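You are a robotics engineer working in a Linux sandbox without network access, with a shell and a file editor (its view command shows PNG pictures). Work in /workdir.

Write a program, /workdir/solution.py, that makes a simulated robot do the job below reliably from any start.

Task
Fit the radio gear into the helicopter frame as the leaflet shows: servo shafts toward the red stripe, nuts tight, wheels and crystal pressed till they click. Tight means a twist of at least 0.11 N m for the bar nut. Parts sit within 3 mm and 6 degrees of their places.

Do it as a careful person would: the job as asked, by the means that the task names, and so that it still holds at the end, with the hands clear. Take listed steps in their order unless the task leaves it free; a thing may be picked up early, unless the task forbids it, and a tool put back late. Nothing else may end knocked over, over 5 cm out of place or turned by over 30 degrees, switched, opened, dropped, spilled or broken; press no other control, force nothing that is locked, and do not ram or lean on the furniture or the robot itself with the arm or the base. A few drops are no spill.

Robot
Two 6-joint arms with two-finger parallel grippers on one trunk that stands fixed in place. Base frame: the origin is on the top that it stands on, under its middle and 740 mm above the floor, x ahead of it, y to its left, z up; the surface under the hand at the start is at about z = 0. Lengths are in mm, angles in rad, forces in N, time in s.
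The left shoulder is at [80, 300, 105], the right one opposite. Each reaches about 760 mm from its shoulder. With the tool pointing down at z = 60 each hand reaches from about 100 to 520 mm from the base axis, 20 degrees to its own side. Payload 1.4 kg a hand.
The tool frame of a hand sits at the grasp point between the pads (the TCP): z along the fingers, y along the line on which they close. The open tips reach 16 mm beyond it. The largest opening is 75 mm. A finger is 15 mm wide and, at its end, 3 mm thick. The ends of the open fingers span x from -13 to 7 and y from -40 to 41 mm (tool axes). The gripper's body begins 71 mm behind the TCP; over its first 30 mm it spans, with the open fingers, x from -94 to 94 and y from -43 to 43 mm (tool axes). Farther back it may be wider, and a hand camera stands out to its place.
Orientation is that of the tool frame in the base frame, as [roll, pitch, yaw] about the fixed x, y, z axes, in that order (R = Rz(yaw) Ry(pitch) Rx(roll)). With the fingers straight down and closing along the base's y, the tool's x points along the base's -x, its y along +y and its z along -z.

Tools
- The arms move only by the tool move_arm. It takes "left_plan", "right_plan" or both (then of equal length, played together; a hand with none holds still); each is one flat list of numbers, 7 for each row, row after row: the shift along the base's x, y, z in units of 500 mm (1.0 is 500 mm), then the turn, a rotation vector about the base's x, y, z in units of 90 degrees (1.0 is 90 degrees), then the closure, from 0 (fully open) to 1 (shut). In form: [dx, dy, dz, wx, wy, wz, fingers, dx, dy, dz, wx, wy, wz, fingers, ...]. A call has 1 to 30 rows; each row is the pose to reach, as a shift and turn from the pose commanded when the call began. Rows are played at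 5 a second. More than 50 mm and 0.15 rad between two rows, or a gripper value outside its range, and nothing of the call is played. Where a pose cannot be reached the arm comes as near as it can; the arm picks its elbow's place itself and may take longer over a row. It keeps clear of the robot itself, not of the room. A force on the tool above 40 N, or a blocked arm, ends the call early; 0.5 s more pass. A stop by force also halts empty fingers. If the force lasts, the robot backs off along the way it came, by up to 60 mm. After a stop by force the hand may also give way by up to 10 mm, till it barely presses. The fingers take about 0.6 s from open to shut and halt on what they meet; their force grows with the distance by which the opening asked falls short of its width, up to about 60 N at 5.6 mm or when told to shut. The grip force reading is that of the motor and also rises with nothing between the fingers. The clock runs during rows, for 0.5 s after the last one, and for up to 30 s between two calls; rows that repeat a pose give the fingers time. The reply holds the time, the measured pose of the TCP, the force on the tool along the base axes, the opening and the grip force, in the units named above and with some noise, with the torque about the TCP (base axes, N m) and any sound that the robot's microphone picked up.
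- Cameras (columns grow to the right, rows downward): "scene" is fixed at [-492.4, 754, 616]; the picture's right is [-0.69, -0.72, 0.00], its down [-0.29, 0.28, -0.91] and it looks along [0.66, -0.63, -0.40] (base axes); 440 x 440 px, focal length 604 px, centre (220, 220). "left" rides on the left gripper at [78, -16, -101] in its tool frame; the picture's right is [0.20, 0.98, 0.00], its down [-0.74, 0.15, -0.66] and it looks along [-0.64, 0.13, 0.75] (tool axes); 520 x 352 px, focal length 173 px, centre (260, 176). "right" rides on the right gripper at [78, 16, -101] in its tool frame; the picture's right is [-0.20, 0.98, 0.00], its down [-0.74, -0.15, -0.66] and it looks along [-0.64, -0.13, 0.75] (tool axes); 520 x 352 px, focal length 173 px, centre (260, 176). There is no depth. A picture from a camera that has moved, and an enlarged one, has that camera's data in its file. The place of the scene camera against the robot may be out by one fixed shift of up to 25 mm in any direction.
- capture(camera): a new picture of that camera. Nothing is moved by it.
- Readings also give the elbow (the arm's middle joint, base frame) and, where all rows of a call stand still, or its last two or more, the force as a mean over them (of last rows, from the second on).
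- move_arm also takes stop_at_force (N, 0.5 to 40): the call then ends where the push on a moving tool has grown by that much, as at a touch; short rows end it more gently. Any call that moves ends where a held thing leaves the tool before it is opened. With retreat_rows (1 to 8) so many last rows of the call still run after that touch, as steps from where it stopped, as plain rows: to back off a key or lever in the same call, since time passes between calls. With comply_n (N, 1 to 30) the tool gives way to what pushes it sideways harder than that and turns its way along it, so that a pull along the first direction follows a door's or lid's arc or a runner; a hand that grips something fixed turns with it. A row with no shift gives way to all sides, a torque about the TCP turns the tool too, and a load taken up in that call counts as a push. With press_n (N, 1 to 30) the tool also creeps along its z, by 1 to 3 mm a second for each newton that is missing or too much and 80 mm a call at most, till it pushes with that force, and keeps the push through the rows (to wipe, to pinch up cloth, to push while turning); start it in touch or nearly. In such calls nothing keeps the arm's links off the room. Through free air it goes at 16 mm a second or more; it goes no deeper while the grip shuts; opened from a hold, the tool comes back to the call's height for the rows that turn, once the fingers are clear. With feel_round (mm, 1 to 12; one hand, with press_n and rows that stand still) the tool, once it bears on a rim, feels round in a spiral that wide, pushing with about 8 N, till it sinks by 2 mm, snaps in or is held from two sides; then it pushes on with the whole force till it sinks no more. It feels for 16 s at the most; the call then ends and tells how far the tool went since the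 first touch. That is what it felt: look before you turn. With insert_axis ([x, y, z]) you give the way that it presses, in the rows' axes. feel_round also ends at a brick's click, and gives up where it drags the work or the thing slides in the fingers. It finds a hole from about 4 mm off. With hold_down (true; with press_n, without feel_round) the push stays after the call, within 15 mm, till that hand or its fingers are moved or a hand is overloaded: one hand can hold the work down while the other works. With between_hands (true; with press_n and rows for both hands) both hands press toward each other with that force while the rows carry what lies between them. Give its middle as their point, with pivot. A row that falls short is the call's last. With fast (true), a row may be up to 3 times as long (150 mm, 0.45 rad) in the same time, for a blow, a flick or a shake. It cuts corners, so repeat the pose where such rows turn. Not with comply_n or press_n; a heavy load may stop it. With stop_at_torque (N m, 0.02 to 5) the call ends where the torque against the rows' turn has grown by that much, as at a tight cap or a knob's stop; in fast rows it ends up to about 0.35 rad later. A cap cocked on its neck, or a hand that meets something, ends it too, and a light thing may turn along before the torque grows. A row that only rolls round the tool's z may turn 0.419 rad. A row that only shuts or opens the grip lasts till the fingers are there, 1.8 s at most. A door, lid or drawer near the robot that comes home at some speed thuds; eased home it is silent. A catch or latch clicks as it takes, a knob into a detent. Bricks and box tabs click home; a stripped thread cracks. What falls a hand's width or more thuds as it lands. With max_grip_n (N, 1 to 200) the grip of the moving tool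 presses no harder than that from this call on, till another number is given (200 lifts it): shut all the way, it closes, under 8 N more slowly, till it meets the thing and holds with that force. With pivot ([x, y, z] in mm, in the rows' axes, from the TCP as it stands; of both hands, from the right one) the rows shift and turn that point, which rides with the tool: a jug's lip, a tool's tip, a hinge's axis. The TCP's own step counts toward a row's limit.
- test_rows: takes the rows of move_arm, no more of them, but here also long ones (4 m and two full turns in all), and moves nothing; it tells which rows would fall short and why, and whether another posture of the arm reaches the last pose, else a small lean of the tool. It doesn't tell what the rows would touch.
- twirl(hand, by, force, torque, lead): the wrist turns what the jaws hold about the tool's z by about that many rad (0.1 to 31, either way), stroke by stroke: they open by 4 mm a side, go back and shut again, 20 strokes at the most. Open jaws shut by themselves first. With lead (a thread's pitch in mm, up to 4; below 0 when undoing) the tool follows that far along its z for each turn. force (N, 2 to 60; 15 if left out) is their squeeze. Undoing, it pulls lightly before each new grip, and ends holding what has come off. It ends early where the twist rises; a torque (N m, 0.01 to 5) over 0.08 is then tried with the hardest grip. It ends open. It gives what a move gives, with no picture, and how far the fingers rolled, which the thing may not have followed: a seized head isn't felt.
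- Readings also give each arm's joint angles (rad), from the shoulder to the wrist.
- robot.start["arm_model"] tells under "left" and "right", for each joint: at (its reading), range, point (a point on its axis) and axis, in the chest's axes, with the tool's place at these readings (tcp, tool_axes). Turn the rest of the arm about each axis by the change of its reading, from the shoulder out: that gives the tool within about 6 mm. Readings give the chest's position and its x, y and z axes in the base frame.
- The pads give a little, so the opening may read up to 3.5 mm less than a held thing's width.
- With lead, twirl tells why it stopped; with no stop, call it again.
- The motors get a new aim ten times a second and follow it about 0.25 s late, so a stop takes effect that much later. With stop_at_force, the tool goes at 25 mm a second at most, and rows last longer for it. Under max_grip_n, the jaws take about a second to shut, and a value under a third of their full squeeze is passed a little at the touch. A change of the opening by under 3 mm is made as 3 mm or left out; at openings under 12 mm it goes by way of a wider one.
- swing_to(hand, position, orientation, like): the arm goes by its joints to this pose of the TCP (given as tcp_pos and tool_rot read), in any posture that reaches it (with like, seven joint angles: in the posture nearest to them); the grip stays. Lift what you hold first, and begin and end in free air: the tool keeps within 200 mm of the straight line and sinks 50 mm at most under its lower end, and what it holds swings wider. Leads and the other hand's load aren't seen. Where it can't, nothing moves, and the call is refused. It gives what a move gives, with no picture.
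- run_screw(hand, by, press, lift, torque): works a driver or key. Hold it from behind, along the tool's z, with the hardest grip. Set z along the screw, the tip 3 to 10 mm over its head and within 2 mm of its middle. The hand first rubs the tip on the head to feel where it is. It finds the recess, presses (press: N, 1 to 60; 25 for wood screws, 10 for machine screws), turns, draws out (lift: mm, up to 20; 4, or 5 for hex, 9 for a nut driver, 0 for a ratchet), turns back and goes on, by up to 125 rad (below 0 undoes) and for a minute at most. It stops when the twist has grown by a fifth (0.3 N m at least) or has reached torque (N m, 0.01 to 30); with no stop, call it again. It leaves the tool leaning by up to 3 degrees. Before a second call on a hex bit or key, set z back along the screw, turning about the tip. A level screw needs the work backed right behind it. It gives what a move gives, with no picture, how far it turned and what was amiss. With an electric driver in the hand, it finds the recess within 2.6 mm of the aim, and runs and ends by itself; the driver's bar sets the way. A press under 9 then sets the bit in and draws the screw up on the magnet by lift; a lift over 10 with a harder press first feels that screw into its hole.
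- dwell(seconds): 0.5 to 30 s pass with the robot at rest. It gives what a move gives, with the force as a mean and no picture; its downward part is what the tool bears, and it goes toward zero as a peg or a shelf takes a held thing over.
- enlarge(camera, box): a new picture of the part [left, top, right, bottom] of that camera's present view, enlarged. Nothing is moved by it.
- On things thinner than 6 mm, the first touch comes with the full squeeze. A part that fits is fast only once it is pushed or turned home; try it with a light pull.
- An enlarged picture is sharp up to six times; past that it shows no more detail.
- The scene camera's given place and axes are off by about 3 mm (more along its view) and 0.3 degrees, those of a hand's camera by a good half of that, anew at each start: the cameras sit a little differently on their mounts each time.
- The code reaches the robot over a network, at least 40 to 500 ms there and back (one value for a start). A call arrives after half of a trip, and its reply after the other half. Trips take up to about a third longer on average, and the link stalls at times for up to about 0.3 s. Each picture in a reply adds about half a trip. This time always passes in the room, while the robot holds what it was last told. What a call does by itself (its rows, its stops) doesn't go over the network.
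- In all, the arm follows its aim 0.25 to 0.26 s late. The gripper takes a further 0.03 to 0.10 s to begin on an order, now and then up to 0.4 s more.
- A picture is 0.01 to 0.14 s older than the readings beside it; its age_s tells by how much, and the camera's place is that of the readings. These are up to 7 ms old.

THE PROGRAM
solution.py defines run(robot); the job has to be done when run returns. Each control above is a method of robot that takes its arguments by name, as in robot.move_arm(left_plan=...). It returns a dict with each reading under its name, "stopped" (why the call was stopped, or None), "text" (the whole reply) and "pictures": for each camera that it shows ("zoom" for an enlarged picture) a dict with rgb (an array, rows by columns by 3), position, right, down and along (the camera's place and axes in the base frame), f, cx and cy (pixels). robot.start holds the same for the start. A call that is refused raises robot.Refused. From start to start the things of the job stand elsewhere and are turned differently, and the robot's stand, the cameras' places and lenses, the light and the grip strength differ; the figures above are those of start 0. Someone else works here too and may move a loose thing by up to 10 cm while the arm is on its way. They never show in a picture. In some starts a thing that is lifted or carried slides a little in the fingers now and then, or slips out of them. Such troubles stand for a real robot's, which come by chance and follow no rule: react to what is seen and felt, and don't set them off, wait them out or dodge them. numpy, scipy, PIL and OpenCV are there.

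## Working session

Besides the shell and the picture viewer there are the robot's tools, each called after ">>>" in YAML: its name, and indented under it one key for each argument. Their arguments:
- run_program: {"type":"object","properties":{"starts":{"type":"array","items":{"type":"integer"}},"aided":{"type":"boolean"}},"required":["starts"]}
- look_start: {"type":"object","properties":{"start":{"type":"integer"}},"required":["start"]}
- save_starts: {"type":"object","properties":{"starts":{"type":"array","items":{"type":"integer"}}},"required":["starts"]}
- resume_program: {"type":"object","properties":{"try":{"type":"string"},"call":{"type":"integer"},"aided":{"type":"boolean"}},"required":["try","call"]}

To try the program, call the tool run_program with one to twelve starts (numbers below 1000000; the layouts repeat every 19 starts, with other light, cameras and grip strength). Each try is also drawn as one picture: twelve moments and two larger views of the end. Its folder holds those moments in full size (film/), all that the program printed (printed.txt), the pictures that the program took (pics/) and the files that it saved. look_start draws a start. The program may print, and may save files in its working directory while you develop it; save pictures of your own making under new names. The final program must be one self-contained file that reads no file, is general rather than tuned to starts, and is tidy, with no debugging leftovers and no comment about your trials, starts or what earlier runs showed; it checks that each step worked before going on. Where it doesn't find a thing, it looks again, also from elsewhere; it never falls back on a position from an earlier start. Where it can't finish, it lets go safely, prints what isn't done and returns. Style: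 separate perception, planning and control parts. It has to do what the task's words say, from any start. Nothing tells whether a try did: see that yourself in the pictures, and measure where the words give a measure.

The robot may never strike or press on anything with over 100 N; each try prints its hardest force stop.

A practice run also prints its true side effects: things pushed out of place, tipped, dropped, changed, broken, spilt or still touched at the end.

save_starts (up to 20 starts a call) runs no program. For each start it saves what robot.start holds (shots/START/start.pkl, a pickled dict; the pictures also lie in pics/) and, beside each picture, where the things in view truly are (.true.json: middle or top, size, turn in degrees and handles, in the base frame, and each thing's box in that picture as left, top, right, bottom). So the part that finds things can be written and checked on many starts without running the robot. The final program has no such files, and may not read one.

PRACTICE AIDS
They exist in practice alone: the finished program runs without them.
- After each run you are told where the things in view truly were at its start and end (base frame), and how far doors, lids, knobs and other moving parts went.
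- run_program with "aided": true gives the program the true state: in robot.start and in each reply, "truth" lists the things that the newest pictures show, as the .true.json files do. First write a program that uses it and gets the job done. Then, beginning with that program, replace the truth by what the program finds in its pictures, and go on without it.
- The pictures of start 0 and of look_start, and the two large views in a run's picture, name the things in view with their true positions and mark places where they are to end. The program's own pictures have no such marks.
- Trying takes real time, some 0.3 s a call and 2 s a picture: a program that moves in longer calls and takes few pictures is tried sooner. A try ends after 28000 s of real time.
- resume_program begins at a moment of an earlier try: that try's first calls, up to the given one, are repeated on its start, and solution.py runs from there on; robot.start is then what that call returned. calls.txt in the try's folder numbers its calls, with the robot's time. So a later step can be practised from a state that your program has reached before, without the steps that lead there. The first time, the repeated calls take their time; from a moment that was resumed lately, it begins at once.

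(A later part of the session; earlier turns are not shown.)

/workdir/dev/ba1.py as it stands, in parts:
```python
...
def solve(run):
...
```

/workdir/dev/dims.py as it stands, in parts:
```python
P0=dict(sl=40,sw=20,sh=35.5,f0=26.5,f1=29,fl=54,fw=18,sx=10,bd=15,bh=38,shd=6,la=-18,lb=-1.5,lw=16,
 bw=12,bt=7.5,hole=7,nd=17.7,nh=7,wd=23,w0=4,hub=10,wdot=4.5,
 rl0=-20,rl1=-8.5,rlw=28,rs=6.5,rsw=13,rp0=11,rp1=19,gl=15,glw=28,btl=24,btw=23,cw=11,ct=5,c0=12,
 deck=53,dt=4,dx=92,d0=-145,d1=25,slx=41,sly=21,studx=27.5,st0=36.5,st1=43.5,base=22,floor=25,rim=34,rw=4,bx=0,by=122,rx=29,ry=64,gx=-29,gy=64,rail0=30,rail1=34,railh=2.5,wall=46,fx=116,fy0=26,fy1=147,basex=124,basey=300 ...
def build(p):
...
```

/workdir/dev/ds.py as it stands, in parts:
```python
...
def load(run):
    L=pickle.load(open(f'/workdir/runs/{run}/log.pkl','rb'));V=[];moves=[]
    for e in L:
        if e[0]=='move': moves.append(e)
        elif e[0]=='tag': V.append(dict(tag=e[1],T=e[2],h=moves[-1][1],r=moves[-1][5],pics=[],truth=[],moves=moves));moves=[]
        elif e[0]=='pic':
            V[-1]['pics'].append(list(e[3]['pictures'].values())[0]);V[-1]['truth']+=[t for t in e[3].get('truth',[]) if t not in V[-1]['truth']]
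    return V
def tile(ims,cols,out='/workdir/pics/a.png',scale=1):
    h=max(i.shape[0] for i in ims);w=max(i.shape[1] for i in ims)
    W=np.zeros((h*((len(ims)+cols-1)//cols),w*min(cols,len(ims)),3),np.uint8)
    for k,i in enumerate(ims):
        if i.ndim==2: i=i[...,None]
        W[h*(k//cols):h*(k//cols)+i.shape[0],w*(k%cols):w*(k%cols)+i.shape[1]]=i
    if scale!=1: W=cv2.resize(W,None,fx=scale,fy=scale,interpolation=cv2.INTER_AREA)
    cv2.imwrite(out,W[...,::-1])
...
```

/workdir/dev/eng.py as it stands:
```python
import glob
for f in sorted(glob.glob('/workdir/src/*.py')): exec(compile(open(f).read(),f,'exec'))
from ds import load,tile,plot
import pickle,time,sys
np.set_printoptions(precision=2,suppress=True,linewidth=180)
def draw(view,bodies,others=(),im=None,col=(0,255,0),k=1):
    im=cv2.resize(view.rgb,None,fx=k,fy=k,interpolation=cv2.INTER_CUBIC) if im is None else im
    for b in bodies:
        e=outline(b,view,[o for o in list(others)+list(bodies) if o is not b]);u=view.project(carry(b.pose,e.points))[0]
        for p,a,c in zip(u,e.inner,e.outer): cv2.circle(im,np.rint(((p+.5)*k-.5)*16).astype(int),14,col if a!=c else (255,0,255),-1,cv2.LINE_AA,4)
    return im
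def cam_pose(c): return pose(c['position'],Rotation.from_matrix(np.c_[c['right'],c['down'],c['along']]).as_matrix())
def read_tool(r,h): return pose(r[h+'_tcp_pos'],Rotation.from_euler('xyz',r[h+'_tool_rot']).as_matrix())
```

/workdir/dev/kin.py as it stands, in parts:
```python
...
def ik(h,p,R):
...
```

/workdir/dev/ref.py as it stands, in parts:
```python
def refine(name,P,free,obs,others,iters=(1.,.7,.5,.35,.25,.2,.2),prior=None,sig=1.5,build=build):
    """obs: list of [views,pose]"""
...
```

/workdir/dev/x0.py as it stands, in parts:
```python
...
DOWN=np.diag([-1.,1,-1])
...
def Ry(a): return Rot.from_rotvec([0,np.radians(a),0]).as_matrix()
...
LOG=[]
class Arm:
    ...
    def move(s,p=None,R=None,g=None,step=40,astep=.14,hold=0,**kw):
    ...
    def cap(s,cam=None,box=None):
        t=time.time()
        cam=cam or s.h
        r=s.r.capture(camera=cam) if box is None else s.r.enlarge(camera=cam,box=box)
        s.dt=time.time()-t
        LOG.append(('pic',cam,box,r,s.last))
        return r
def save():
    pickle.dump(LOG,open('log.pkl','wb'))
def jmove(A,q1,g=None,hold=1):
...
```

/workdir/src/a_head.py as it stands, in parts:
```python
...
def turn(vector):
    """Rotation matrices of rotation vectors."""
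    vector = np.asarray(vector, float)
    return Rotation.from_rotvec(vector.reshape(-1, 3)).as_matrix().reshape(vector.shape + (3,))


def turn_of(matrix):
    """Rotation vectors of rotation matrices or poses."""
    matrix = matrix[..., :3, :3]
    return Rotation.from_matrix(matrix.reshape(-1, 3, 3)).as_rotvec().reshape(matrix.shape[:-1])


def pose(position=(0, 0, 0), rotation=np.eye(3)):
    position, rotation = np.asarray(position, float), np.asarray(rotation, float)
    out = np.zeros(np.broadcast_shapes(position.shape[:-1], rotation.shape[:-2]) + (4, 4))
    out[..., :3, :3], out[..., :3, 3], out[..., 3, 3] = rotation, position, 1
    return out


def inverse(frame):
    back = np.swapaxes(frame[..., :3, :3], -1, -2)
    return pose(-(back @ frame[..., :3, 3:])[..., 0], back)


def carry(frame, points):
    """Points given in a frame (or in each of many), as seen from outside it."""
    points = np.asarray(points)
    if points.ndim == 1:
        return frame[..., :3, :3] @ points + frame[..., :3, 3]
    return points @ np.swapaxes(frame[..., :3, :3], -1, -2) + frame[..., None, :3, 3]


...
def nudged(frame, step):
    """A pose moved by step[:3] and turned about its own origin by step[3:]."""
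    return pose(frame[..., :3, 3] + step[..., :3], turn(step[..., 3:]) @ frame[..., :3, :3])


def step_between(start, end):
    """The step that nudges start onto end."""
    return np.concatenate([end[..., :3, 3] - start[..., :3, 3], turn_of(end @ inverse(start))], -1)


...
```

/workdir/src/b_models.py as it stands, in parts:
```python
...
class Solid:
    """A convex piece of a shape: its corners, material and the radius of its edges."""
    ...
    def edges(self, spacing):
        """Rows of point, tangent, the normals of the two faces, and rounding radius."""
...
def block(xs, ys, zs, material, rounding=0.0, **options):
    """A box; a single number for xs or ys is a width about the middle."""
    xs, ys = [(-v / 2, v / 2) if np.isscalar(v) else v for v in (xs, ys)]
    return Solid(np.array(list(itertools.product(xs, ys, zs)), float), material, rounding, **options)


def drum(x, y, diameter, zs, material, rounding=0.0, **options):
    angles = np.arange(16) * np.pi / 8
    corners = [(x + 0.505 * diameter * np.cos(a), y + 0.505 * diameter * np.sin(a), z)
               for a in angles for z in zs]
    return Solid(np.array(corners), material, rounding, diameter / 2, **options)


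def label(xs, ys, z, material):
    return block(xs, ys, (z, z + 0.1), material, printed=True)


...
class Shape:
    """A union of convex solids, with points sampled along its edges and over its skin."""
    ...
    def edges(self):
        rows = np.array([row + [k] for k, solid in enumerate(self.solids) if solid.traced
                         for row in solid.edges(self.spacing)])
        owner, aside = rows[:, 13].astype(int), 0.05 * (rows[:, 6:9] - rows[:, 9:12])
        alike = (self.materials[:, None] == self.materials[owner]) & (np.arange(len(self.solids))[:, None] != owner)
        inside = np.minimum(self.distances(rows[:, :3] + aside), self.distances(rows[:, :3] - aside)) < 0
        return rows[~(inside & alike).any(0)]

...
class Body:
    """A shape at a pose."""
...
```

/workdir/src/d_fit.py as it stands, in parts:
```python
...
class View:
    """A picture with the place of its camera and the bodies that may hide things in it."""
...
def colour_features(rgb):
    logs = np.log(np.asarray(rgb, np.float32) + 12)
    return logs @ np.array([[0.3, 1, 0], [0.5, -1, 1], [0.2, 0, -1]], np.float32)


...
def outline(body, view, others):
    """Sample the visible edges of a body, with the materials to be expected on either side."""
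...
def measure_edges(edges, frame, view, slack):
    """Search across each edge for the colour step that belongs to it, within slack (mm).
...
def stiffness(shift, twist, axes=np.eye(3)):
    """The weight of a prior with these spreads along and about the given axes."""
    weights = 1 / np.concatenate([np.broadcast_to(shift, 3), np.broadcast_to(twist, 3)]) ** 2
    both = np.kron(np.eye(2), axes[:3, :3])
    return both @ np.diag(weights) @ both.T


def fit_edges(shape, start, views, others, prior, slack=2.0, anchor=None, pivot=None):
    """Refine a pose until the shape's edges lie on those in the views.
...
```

```bash
cd /workdir && cat lay.py; ls shots/18 shots/18/pics runs/008_start18; python3 - <<'E' | cut -c1-260
import json,glob
seen=set()
for f in glob.glob('/workdir/shots/18/pics/*.true.json'):
    d=json.load(open(f))
    for t in (d if isinstance(d,list) else d.get('things',d)):
        k=(t['name'],tuple(round(x/3) for x in t.get('centre',[0])))
        if k not in seen and 'shirt' not in t['name']: seen.add(k);print(t)
E
```

```text
import json,sys
for s in range(19):
    seen=[];ts=[]
    for c in ['scene','left','right']:
        d=json.load(open(f'shots/{s}/pics/000_{c}.true.json'))
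        for t in d['things']:
            t={k:v for k,v in t.items() if k!='box'}
            if t not in ts: ts.append(t)
    print('---',s, json.load(open(f'shots/{s}/pics/000_scene.json'))['position'])
    by={}
    for t in ts:
        by.setdefault(t['name'],[]).append(t)
    for n,l in by.items():
        try:
            print('  ',n,' | '.join(f"{int(t['centre'][0])},{int(t['centre'][1])},{int(t['foot_top_z'][0])} y{int(t['yaw'])}"+(f' t{t["tilt"]}' if t['tilt'] else '') for t in l))
        except Exception as e: print('  ',l)
runs/008_start18:
calls.txt
film
film.png
log.pkl
pics
printed.txt
solution.py

shots/18:
pics
start.pkl

shots/18/pics:
000_left.json
000_left.png
000_left.true.json
000_right.json
000_right.png
000_right.true.json
000_scene.json
000_scene.png
000_scene.true.json
{'name': 'servo', 'centre': [460.0, -132.0, 34.0], 'size': [20.0, 54.0, 43.0], 'yaw': -90.0, 'tilt': 0, 'foot_top_z': [12.0, 55.0], 'box': [199, 212, 222, 232]}
{'name': 'servo', 'centre': [486.0, -251.0, 10.0], 'size': [20.0, 54.0, 43.0], 'yaw': -124.0, 'tilt': 90, 'foot_top_z': [0.0, 20.0], 'box': [224, 205, 245, 219]}
{'name': 'servo', 'centre': [370.0, -132.0, 34.0], 'size': [20.0, 54.0, 43.0], 'yaw': -90.0, 'tilt': 0, 'foot_top_z': [12.0, 55.0], 'box': [229, 223, 253, 247]}
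{'name': 'servo', 'centre': [370.0, -192.0, 34.0], 'size': [20.0, 54.0, 43.0], 'yaw': -90.0, 'tilt': 0, 'foot_top_z': [12.0, 55.0], 'box': [246, 215, 270, 237]}
{'name': 'clamp bar', 'centre': [305.0, 63.0, 20.0], 'size': [152.0, 16.0, 16.0], 'yaw': -90.0, 'tilt': 0, 'foot_top_z': [12.0, 28.0], 'box': [192, 271, 230, 297]}
{'name': 'clamp bar', 'centre': [175.0, 205.0, 8.0], 'size': [152.0, 16.0, 16.0], 'yaw': -82.0, 'tilt': 90, 'foot_top_z': [-2.0, 18.0], 'box': [216, 334, 224, 346]}
{'name': 'flight battery', 'centre': [271.0, 228.0, 27.0], 'size': [29.0, 56.0, 29.0], 'yaw': 34.0, 'tilt': 0, 'foot_top_z': [12.0, 41.0], 'box': [125, 319, 147, 358]}
{'name': 'silver gyro', 'centre': [452.0, 251.0, 29.0], 'size': [40.0, 40.0, 34.0], 'yaw': 179.0, 'tilt': 0, 'foot_top_z': [12.0, 46.0], 'box': [45, 281, 80, 315]}
{'name': 'red receiver', 'centre': [375.0, 268.0, 23.0], 'size': [32.0, 46.0, 22.0], 'yaw': -90.0, 'tilt': 0, 'foot_top_z': [12.0, 34.0], 'box': [63, 308, 97, 339]}
{'name': 'bar nut', 'centre': [318.0, -44.0, 18.0], 'size': [18.0, 18.0, 11.0], 'yaw': 32.0, 'tilt': 0, 'foot_top_z': [12.0, 23.0], 'box': [228, 259, 237, 269]}
{'name': 'bar nut', 'centre': [234.0, -162.0, 18.0], 'size': [18.0, 18.0, 11.0], 'yaw': -172.0, 'tilt': 0, 'foot_top_z': [12.0, 23.0], 'box': [297, 251, 306, 260]}
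{'name': 'servo wheel', 'centre': [300.0, -112.0, 17.0], 'size': [23.0, 23.0, 9.0], 'yaw': -90.0, 'tilt': 0, 'foot_top_z': [12.0, 21.0], 'box': [255, 250, 266, 258]}
{'name': 'servo wheel', 'centre': [300.0, -167.0, 17.0], 'size': [23.0, 23.0, 9.0], 'yaw': -90.0, 'tilt': 0, 'foot_top_z': [12.0, 21.0], 'box': [271, 241, 282, 248]}
{'name': 'servo wheel', 'centre': [121.0, -132.0, 5.0], 'size': [23.0, 23.0, 9.0], 'yaw': 172.0, 'tilt': 0, 'foot_top_z': [0.0, 9.0], 'box': [337, 282, 350, 291]}
{'name': 'servo wheel', 'centre': [184.0, -20.0, 5.0], 'size': [23.0, 23.0, 9.0], 'yaw': -133.0, 'tilt': 0, 'foot_top_z': [0.0, 9.0], 'box': [275, 295, 288, 305]}
{'name': 'receiver crystal', 'centre': [341.0, 157.0, 15.0], 'size': [12.0, 6.0, 21.0], 'yaw': -119.0, 'tilt': 90, 'foot_top_z': [12.0, 18.0]}
```

```bash
cd /workdir/dev && cat >> dims.py <<'E'
P0.update(deck=52,dx=90,d0=-145,d1=25,slx=40.7,sly=20.7,st0=37.2,base=23,floor=26.4,rim=34,rw=3.7,basey=299,fx=115.5,fy0=26.7,fy1=146.6)
E
cat > g4.py <<'E'
from eng import *
exec(open('dims.py').read());exec(open('ref.py').read())
C=pickle.load(open('close.pkl','rb'));mc=colour_features([140,150,160])
ground=Body(Shape([block((-219,79),(-290,290),(0,12),'mat'),block(2000,2000,(-10,0),'wood')]),pose([436,73,-4]))
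S=build(P0);P=P0;ims=[]
def start(name,c,R): return pose(c,R)@pose(-S[name].middle)
Rz=lambda a:turn(Z*a*DEG)
J=[('servo',(0,1),(370,-132,33.5),[np.eye(3)],'sh f0 f1 fl fw sx bd bh shd la lb lw'),
('servo',(2,3),(486,-251,10),[Rz(a)@turn(X*s*np.pi/2) for a in range(-124,236,90) for s in(1,-1)],'sh f0 f1 fl fw sx bd bh shd la lb lw'),
('bar nut',(4,5),(318,-44,17.5),[np.eye(3)],'nh'),('servo wheel',(6,7),(300,-112,16.5),[np.eye(3)],'w0 wdot'),
('clamp bar',(16,17),(305,63,20),[np.eye(3)],'bw bt hole'),('flight battery',(18,19),(271,228,26.5),[Rz(124)],'btl btw'),
('silver gyro',(20,21),(452,251,29),[Rz(269)],'gl glw'),('red receiver',(22,23),(375,268,23),[Rz(0)],'rl0 rl1 rlw rs rsw rp0 rp1'),
('receiver crystal',(24,25),(341,157,15),[Rz(a)@turn(Y*np.pi/2) for a in range(-119,240,90)],'cw ct c0')]
for name,ks,c,Rs,free in J:
    obs=[]
    for k in ks:
        vs=[View(C[k]['pics'][2],C[k]['cams'][2],mc)]
        f=max((fit_edges(S[name],start(name,np.add(c,(6+a,5+b,-1)),R),vs,[ground],stiffness(3,.02),2.5) for R in Rs for a,b in ((0,0),(4,0),(0,4),(-4,0),(0,-4),(-4,-4))),key=lambda f:f.support)
        obs.append([vs,f.pose])
    P=refine(name,P0,free.split(),obs,[ground],iters=(.7,.5,.35,.25,.2,.2));S1=build(P)
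    ims+=[draw(o[0][0],[Body(S1[name],o[1])],[ground]) for o in obs]
tile(ims,4,scale=.9)
E
python3 g4.py | cut -c1-250
```

```text
servo [0.94 0.83] sh=36.38(0.10) f0=26.26(0.15) f1=28.62(0.14) fl=54.95(0.15) fw=18.19(0.14) sx=9.34(0.10) bd=17.13(0.30) bh=38.30(0.14) shd=6.24(0.09) la=-18.10(0.10) lb=-1.42(0.08) lw=15.60(0.07)
servo [0.62 0.87] sh=35.68(0.07) f0=26.06(0.07) f1=28.48(0.08) fl=55.93(0.19) fw=17.53(0.25) sx=9.90(0.09) bd=15.33(0.16) bh=38.97(0.09) shd=5.43(0.13) la=-20.19(0.14) lb=-2.50(0.27) lw=18.38(0.44)
bar nut [0.79 0.77] nh=6.30(0.08)
servo wheel [0.84 0.91] w0=4.41(0.06) wdot=4.48(0.10)
clamp bar [0.99 0.98] bw=11.93(0.06) bt=6.73(0.09) hole=5.82(0.18)
flight battery [0.98 0.98] btl=24.32(0.06) btw=22.33(0.05)
silver gyro [0.66 0.72] gl=13.74(0.04) glw=29.56(0.08)
red receiver [0.77 0.72] rl0=-19.44(0.04) rl1=-8.36(0.04) rlw=27.79(0.07) rs=6.54(0.08) rsw=12.44(0.10) rp0=10.91(0.06) rp1=18.77(0.06)
receiver crystal [0.83 0.75] cw=11.40(0.12) ct=4.91(0.22) c0=11.77(0.05)
```

View /workdir/pics/a.png

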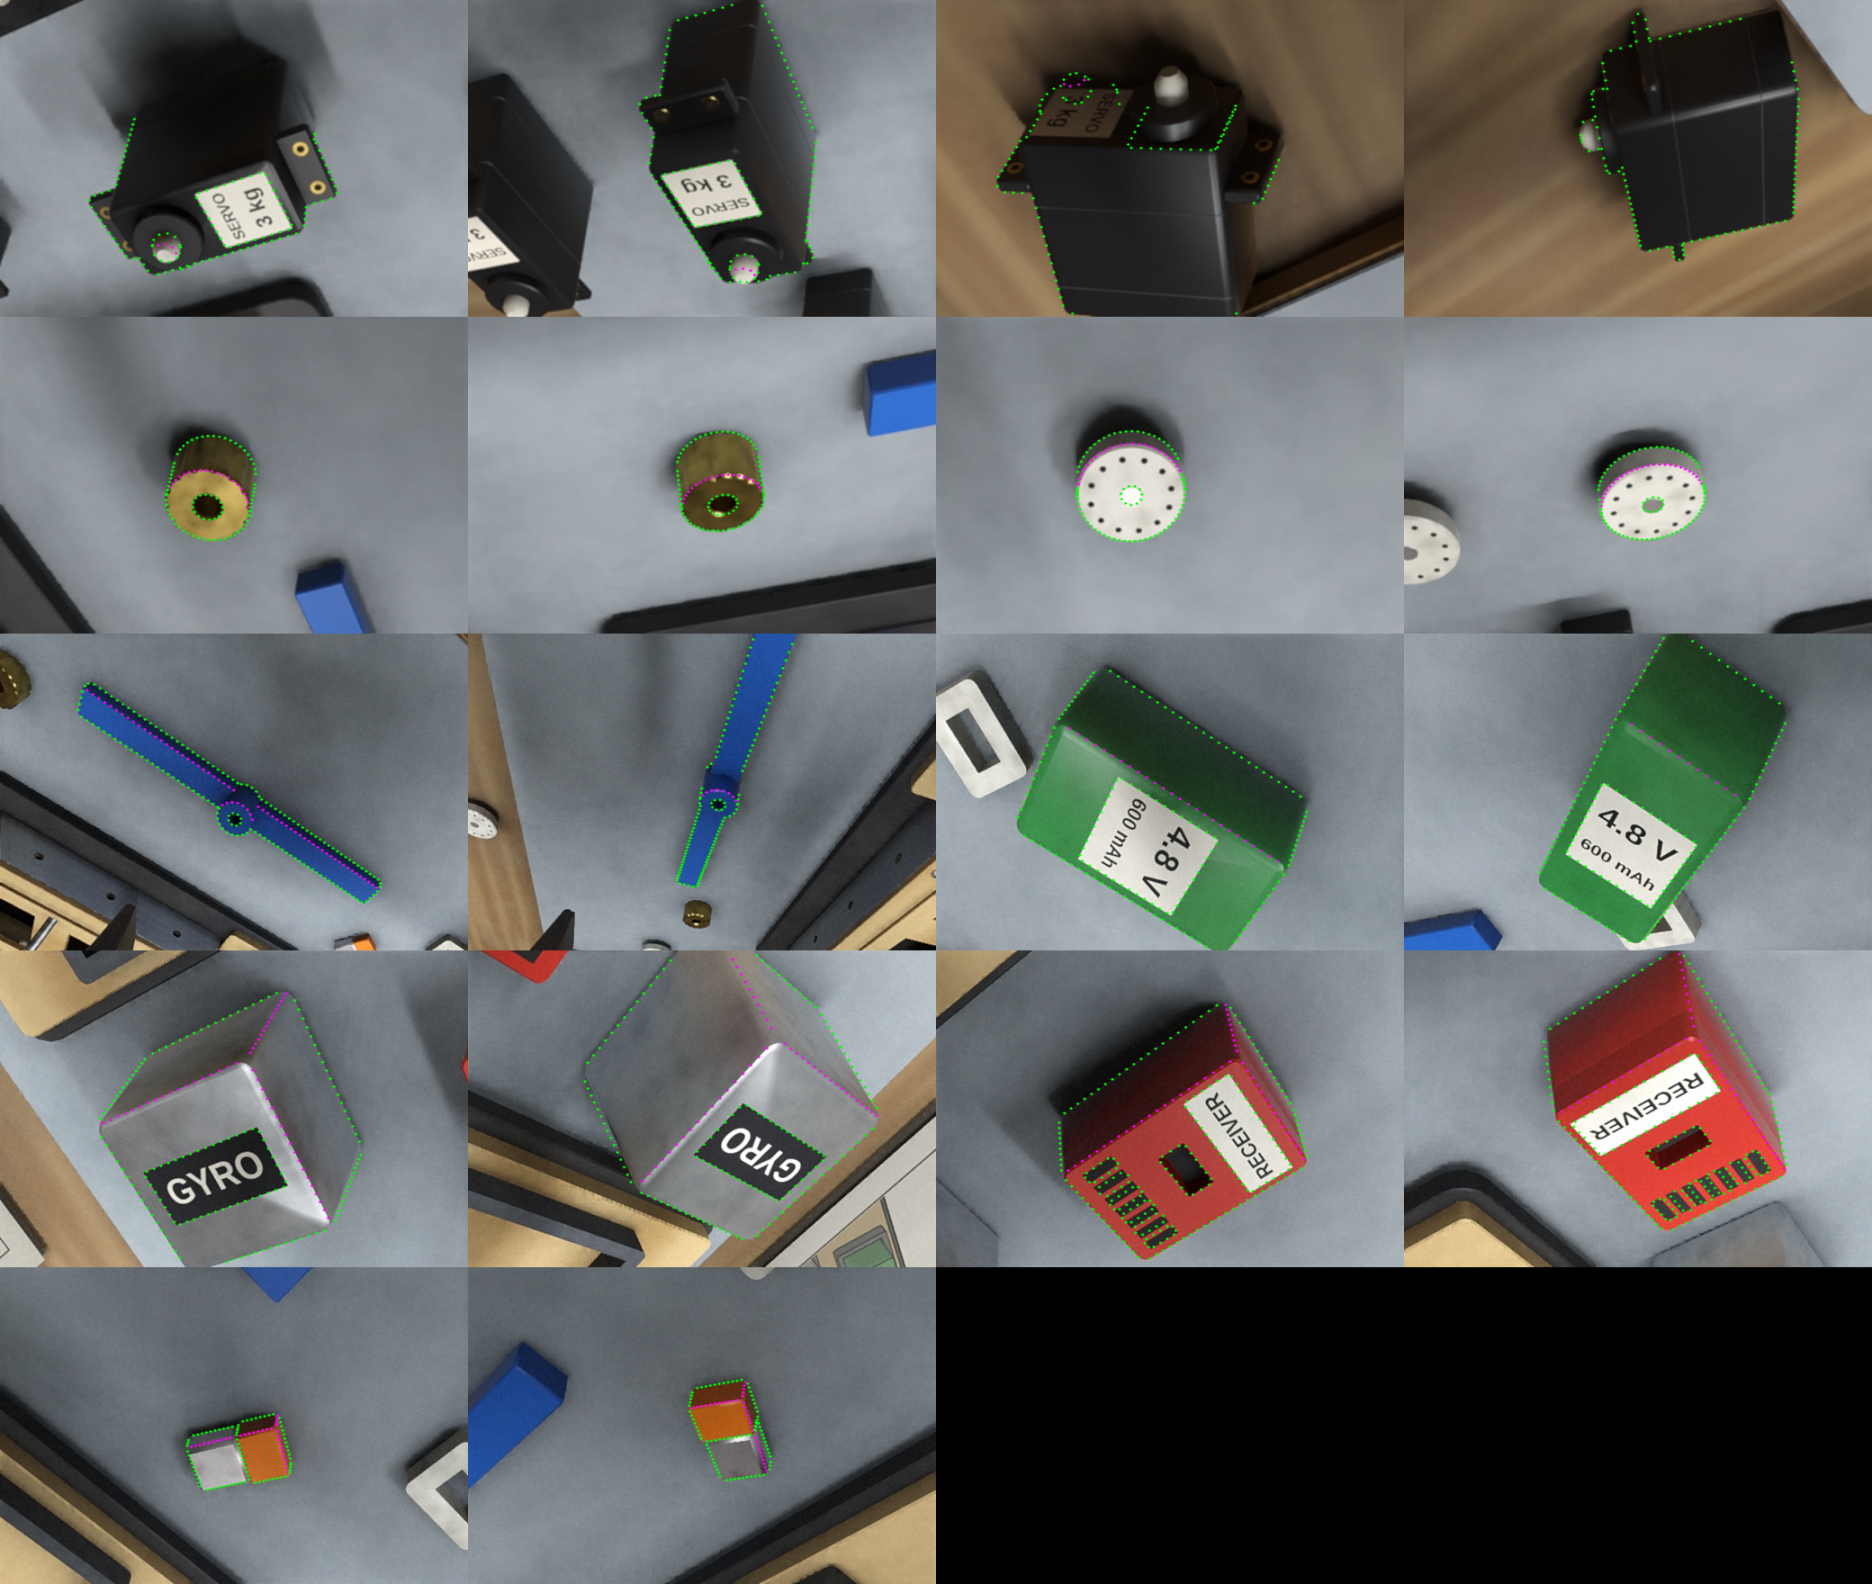

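```bash
cd /workdir/dev && cat > g5.py <<'E'
from eng import *
V=load('007_start5');ims=[]
for v in V:
    print(v['tag'],v['h'],np.round(v['T']) if v['T'] is not None else None,v['r'][v['h']+'_width'],[(round(p['f']),round(p['cx']),round(p['cy'])) for p in v['pics']])
for v in V:
    if len(v['pics'])>3: ims+=[v['pics'][0]['rgb'],v['pics'][3]['rgb']]
tile(ims[:12],4,scale=.85)
E
python3 g5.py
```

```text
first right [ 400 -100   30] 75.0 [(173, 260, 176), (346, 480, 352), (346, 40, 352), (529, 245, 202)]
cal right [430  68  40] 15.1 [(173, 260, 176), (346, 480, 352), (346, 40, 352), (529, 245, 202)]
cal right [430  68  40] 75.0 [(173, 260, 176), (346, 480, 352), (346, 40, 352), (529, 245, 202)]
cal right [430  68  40] 15.1 [(173, 260, 176), (346, 480, 352), (346, 40, 352), (529, 245, 202)]
survey right [ 450 -182   10] 75.0 [(173, 260, 176), (346, 480, 352), (346, 40, 352)]
survey right [ 290 -182   10] 14.6 [(173, 260, 176), (346, 480, 352), (346, 40, 352)]
survey right [120  18  10] 14.6 [(173, 260, 176), (346, 480, 352), (346, 40, 352), (529, 245, 202)]
survey right [290  18  10] 74.8 [(173, 260, 176), (346, 480, 352), (346, 40, 352), (529, 245, 202)]
first left [400 100  30] 75.0 [(173, 260, 176), (346, 480, 352), (346, 40, 352), (529, 245, 202)]
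cal left [430  68  40] 14.8 [(173, 260, 176), (346, 480, 352), (346, 40, 352), (529, 245, 202)]
cal left [430  68  40] 74.8 [(173, 260, 176), (346, 480, 352), (346, 40, 352), (529, 245, 202)]
cal left [430  68  40] 15.1 [(173, 260, 176), (346, 480, 352), (346, 40, 352), (529, 245, 202)]
survey left [450 248  10] 74.8 [(173, 260, 176), (346, 480, 352), (346, 40, 352)]
survey left [290 248  10] 14.8 [(173, 260, 176), (346, 480, 352), (346, 40, 352), (529, 245, 202)]
```

View /workdir/pics/a.png

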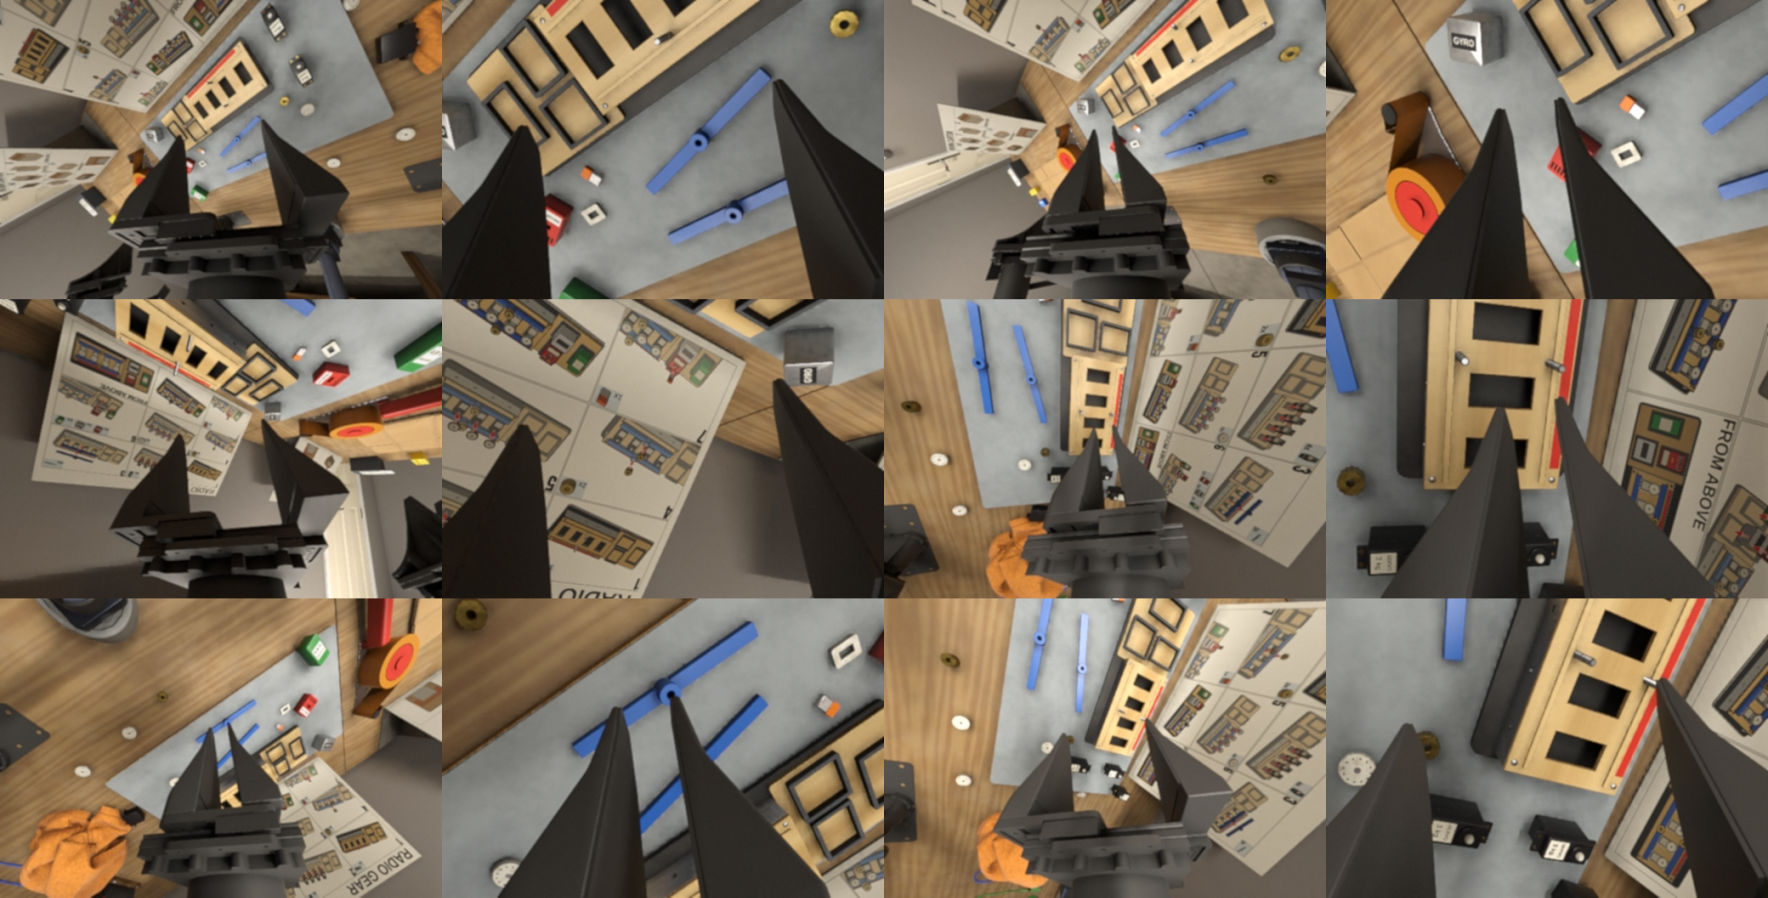

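```bash
cd /workdir/dev && cat > g6.py <<'E'
from eng import *
src=open('ref.py').read()
mc=colour_features([140,150,160])
PF=dict(a0=7,b0=-5,t0=2.15,z0=16,a1=7,b1=-30,t1=6.9,z1=-12,a2=7,t2=19,c0=7,c1=7,c2=7)
def fb(p,w):
    p=type('P',(),p);S=[]
    L=[[(a,0,z),(c,t,z),(b,0,z),(b,2,z)] for a,b,c,t,z in ((p.a0,p.b0,p.c0,p.t0,p.z0),(p.a1,p.b1,p.c1,p.t1,p.z1),(p.a2,-58,p.c2,p.t2,-43))]
    for s in (1,-1):
        for k in (0,1): S.append(Solid((np.array(L[k]+L[k+1])+[0,w/2,0])*[1,s,1],'black'))
    return Shape(S,2)
obs=[];Ms={'left':[],'right':[]}
for s in (1,2,5,7,9,10,11,12,13,15,16,17):
    V=load('007_start%d'%s)
    for h in HANDS:
        M=np.mean([inverse(read_tool(v['r'],h))@cam_pose(v['pics'][0]) for v in V if v['h']==h],0);M=pose(M[:3,3],turn(turn_of(M)));Ms[h].append(np.r_[M[:3,3],turn_of(M)*57.3])
        for w in (75,15):
            vs=[View(v['pics'][3],M,mc) for v in V if v['h']==h and len(v['pics'])>3 and abs(v['r'][h+'_width']-w)<1]
            if vs: obs.append((s,h,w,vs[:2]))
for h in HANDS: print(h,np.mean(Ms[h],0),np.std(Ms[h],0))
pickle.dump([(s,h,w,[(dict(rgb=v.rgb,f=v.f,cx=v.centre[0]+.5,cy=v.centre[1]+.5),v.camera) for v in vs]) for s,h,w,vs in obs],open('fing.pkl','wb'))
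ims=[];D=[]
for s,h,w,vs in obs:
    S=fb(PF,w);f=fit_edges(S,np.eye(4),vs,[],stiffness(1.5,.003),1.5,pivot=vs[0].eye)
    D.append(step_between(np.eye(4),f.pose)*[1,1,1,57,57,57])
    if len(ims)<6: print(s,h,w,round(f.support,2),D[-1]);ims.append(draw(vs[0],[Body(S,f.pose)],k=1.2))
print(np.mean(D,0),np.std(D,0))
tile(ims,3)
E
python3 g6.py
```

```text
right [  77.73   16.14 -101.66  -29.5   -36.22   96.81] [0.21 0.2  0.29 0.03 0.02 0.05]
left [  77.57  -16.12 -100.79  -34.34  -27.93   74.69] [0.09 0.1  0.1  0.03 0.03 0.06]
1 right 75 0.79 [-1.3   1.92 -1.41  0.14 -0.89  0.03]
1 right 15 0.6 [ 0.59  2.37 -3.04  0.26 -0.89  0.92]
1 left 75 0.79 [ 1.44 -3.25 -2.15 -0.2  -0.83 -0.04]
1 left 15 0.7 [ 3.52 -3.69 -4.14 -0.56 -0.82 -1.25]
2 right 75 0.61 [-0.55  1.25 -1.26  0.28 -0.82 -0.16]
2 right 15 0.52 [ 0.68  1.53 -1.94  0.35 -0.77  0.57]
[ 0.6   0.25 -2.38  0.01 -0.89 -0.03] [1.51 1.36 1.93 0.32 0.12 0.7 ]
```

View /workdir/pics/a.png

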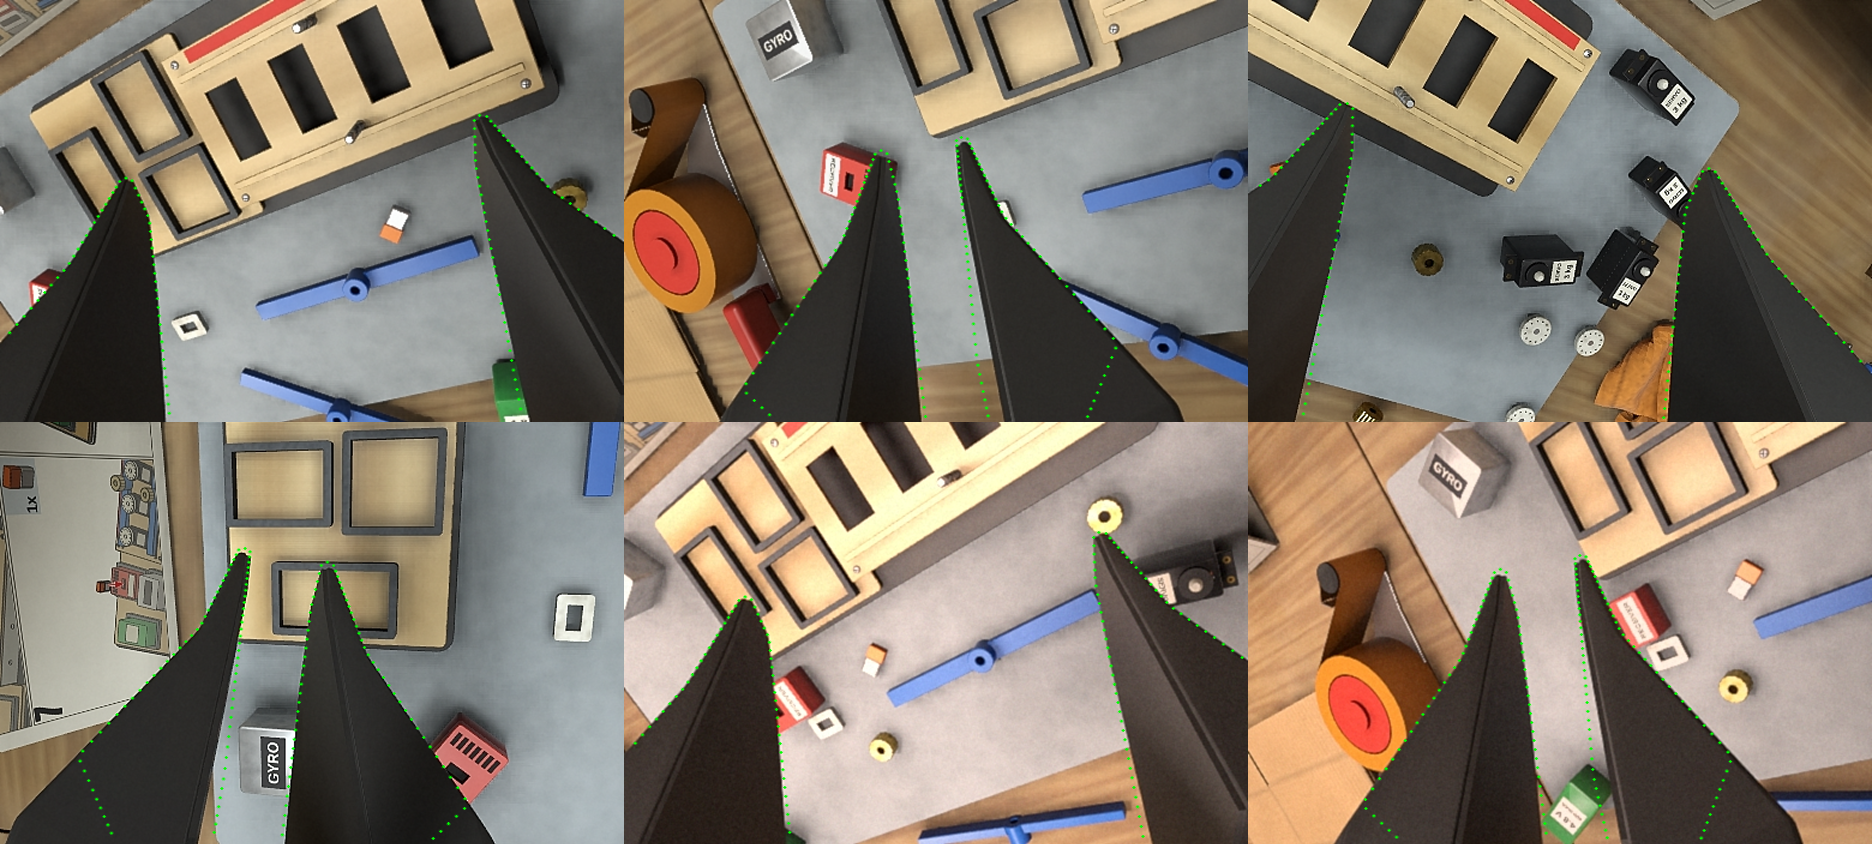

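```bash
cd /workdir/dev && cat > g7.py <<'E'
from eng import *
from scipy.spatial import cKDTree
mc=colour_features([140,150,160])
PF=dict(a0=7,b0=-5,t0=2.15,z0=16,i0=0,a1=7,b1=-30,t1=6.9,z1=-12,i1=.8,a2=7,t2=26,i2=2.5,b2=-70,u0=0.,r=0.3)
def fb(p,w):
    p=type('P',(),p);S=[]
    L=[[(a,i,z),(a,t,z),(b,i,z),(b,i+2,z)] for a,b,i,t,z in ((p.a0,p.b0,p.i0,p.t0,p.z0),(p.a1,p.b1,p.i1,p.t1,p.z1),(p.a2,p.b2,p.i2,p.t2,-56))]
    for s in (1,-1):
        for k in (0,1): S.append(Solid((np.array(L[k]+L[k+1])+[0,w/2,0])*[1,s,1],'black'))
    return Shape(S,1.5)
O={}
for s,h,w,vs in pickle.load(open('fing.pkl','rb')): O.setdefault((s,h),[np.eye(4),[]])[1].extend((w,View(p,c,mc)) for p,c in vs)
free=[k for k in PF if k not in('u0','r')];P=dict(PF);prior=stiffness(1.5,.003)
for slack in (1.5,1.2,1,.7,.5,.5,.35,.35,.25,.2,.2,.2,.2):
    S={w:fb(P,w) for w in (75,15)};D={}
    for w in S:
        D[w]=[]
        for k in free:
            e=fb({**P,k:P[k]+.01},w).edges;e=e[cKDTree(e[:,:3]).query(S[w].edges[:,:3])[1]];D[w].append(np.clip((e-S[w].edges)[:,:3]/.01,-1.1,1.1))
        D[w]=np.array(D[w])
    H=np.eye(len(free))/9;g=np.array([PF[k]-P[k] for k in free])/9;back=[];sup=[]
    for key,o in O.items():
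        c=o[1][0][1].eye;A=np.zeros((6+len(free),)*2);b=np.zeros(6+len(free));A[:6,:6]+=prior;b[:6]=prior@step_between(o[0]@pose(c),pose(c))
        for w,v in o[1]:
            e=outline(Body(S[w],o[0]),v,[]);found,wt,st,sl=measure_edges(e,o[0],v,slack);sup.append(st.mean())
            J=np.c_[sl,np.cross(carry(o[0],e.points)-carry(o[0],c),sl),np.einsum('knj,nj->nk',D[w][:,e.index],sl)];wt=wt*.1
            A+=J.T@(J*wt[:,None]);b+=J.T@(found*wt)
        K=np.linalg.solve(A[:6,:6],A[:6,6:]);H+=A[6:,6:]-A[6:,:6]@K;g+=b[6:]-K.T@b[:6];back.append((o,c,np.linalg.solve(A[:6,:6],b[:6]),K))
    dx=np.linalg.solve(H,g)
    for k,d in zip(free,dx): P[k]+=d
    for o,c,x,K in back: o[0]=nudged(o[0]@pose(c),x-K@dx)@pose(-c)
print(np.mean(sup),' '.join('%s=%.2f(%.2f)'%(k,P[k],s) for k,s in zip(free,np.sqrt(np.diag(np.linalg.inv(H))))))
E=np.array([step_between(pose(c),o[0]@pose(c))*[1,1,1,57,57,57] for o,c,_,_ in back])
print(E[0::2].mean(0),E[1::2].mean(0),E.std(0));print(np.sqrt(np.diag(np.linalg.inv(A[:6,:6]))))
tile([draw(v,[Body(S[w],o[0])],k=1.2) for o in list(O.values())[:3] for w,v in (o[1][0],o[1][-1])],3)
E
python3 g7.py
```

```text
0.6876724285060455 a0=5.80(0.31) b0=-6.11(0.32) t0=2.86(0.03) z0=14.37(0.13) i0=-0.12(0.02) a1=5.71(0.30) b1=-29.94(0.33) t1=7.64(0.04) z1=-12.26(0.13) i1=0.75(0.02) a2=5.97(0.32) t2=25.68(0.05) i2=3.51(0.02) b2=-66.01(0.64)
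[ 0.22  0.94 -0.85  0.02 -0.04  0.02] [-0.23 -0.57  1.21 -0.03  0.05 -0.12] [1.28 1.2  1.91 0.09 0.09 0.14]
[0.16 0.11 0.15 0.   0.   0.  ]
```

```bash
cd /workdir && cat > src/c_shapes.py <<'E'
# ======================================================================================
# Models: the hand, the helicopter frame and the parts
# ======================================================================================

CAMERA_MOUNT = {"right": pose([77.7, 16.1, -101.6], turn(np.array([-29.5, -36.22, 96.81]) * DEG)),
                "left": pose([77.6, -16.1, -100.8], turn(np.array([-34.34, -27.93, 74.69]) * DEG))}

# Sections through a finger: z, the x of its two edges, the y of its inner face and of its back.
FINGER = np.array([[14.4, 5.8, -6.1, -0.12, 2.86], [-12.3, 5.7, -30, 0.75, 7.64], [-56, 6, -66, 3.5, 25.7]])


@lru_cache(8)
def hand_shape(opening):
    """The hand as its own camera sees it."""
    rings = [np.array([(front, inner, z), (front, back, z), (rear, inner, z), (rear, inner + 2, z)])
             + opening / 2 * Y for z, front, rear, inner, back in FINGER]
    fingers = [Solid(np.vstack(rings[k:k + 2]) * [1, way, 1], "black") for way in (1, -1) for k in (0, 1)]
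    palm = block((-100, 9), max(opening + 60, 100), (-150, -52), "black", traced=False)
    return Shape(fingers + [palm], 1.5)


# The frame's axes: x toward the red stripe, z up from the table.
DECK, TRAY, RIM, STUD_TOP = 52.0, 26.3, 34.0, 78.0
SLOTS = [(0, y) for y in (0, -40, -80, -120)]
STUDS = [(27.5, -60), (-27.5, -60)]
POCKETS = {"receiver": (29.1, 64, 47.7, 33.7), "gyro": (-29, 64, 41.7, 41.7), "battery": (0, 122, 57.7, 30.7)}
MAT = ((-219, 79), (-290, 290))


def frame_shape():
    sheet = (DECK - 0.2, DECK)
    cuts = [-145] + [y + way * 10.35 for _, y in SLOTS[::-1] for way in (-1, 1)] + [25]
    solids = [block(123, 299, (MAT_TOP, 23), "black", 1), block(115.5, (26.7, 146.6), (23, TRAY), "ply")]
    solids += [block(40.7, cuts[k:k + 2], sheet, "ply") for k in range(0, len(cuts), 2)]
    solids += [drum(x, y, 5, (DECK, STUD_TOP), "silver", 0.5) for x, y in STUDS]
    for way in (-1, 1):
        solids += [block((way * 20.35, way * 45), (-145, 25), sheet, "ply"),
                   block((way * 41, way * 44), (-145, 25), (23, sheet[0]), "black", traced=False),
                   block((way * 30, way * 34), (-136, 16), (DECK, DECK + 2.5), "ply")]
        for x, y, length, width in POCKETS.values():
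            a, b, wall = length / 2, width / 2, 3.7
            solids += [block((x + way * a, x + way * (a + wall)), (y - b - wall, y + b + wall), (TRAY, RIM), "black"),
                       block((x - a, x + a), (y + way * b, y + way * (b + wall)), (TRAY, RIM), "black")]
    return Shape(solids + [label((37.2, 44), (-130, 10), DECK, "red")], 4)


FRAME = frame_shape()
GROUND = Shape([block(*MAT, (0, MAT_TOP), "mat"), block(3000, 3000, (-10, 0), "wood", traced=False)])

SERVO = Shape([block(40, 20, (0, 36), "black", 1), block(54, 18, (26, 28.5), "black", 0.4),
               drum(9.8, 0, 15.5, (36, 38.5), "black"), drum(9.8, 0, 5.8, (38.5, 43), "white", 1.5),
               label((-17.9, -1.3), 15.5, 36, "white")])
BAR = Shape([block(12, 152, (0, 7), "blue", 0.5), drum(0, 0, 16, (0, 16), "blue", 0.5),
             dot(0, 0, 6.4, 16, "black")], 2.5)
NUT = Shape([drum(0, 0, 17.7, (0, 11), "brass", 0.5), dot(0, 0, 6.4, 11, "black")], 1.2)
WHEEL = Shape([drum(0, 0, 23, (4.3, 9), "white", 0.3), drum(0, 0, 10, (0, 4.3), "white"),
               dot(0, 0, 4.5, 9, "silver")], 1.2)
RECEIVER = Shape([block(46, 32, (0, 22), "red", 1.2), label((-19.5, -8.4), 27.8, 22, "white"),
                  label(6.6, 12.6, 22, "black")]
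                 + [label((11, 18.8), (y - 1.5, y + 1.5), 22, "black") for y in (np.arange(6) - 2.5) * 4.5])
GYRO = Shape([block(40, 40, (0, 34), "silver", 2), label(13.8, 29.6, 34, "black")])
BATTERY = Shape([block(56, 29, (0, 29), "green", 2), label(24.2, 22.2, 29, "white")])
CRYSTAL = Shape([block(5, 11.2, (0, 12), "silver", 0.8), block(6, 12, (12, 21), "orange", 0.6)], 1)


E
cat > dev/x1.py <<'E'
def run(robot):
    n=int(os.getcwd().split('start')[-1]);j=(n//19)%6
    A=Arm(robot,'right');B=Arm(robot,'left')
    for a,y in((A,-300),(B,300)): a.move([350,y,190],Ry(-25)@DOWN)
    jmove(B,ik('left',np.array([260,380,220.]),Rz(20)@Ry(-35)@DOWN))
    q0=ik('right',np.array([425,-10,100.]),Rz(20)@Ry(-25)@DOWN)
    jmove(A,ik('right',np.array([400,-30,170.]),Rz(20)@Ry(-25)@DOWN));jmove(A,q0)
    C=np.array([0,0,8,0,0,0])*1e-3;b=np.array([7,20,21,15,14,15])*1e-3;e=np.eye(6)[j]
    def go(d,rows,tag):
        q=ik('right',A.p,A.R);jmove(A,q+C+e*d,hold=rows-1);LOG.append(('tag',tag,d));A.cap(box=[130,40,390,216])
    for s in (1,-1):
        go(s*(b[j]+.03),3,'slip')
        for f in (.8,.4,.15,0,-.15,-.4,-.8,-.4,0,.4,.8): go(s*f*b[j],1,'step')
        for f in [-1]*7+[1]*7: go(s*f*b[j],20,'creep')
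    for f in (1.1,1.2,1.3,1.4,1.5,1.6,1.7,1.8): go(f*b[j],8,'break')
    save()
E
cat dev/x0.py dev/kin.py dev/x1.py > solution.py
```

```text
(no output)
```

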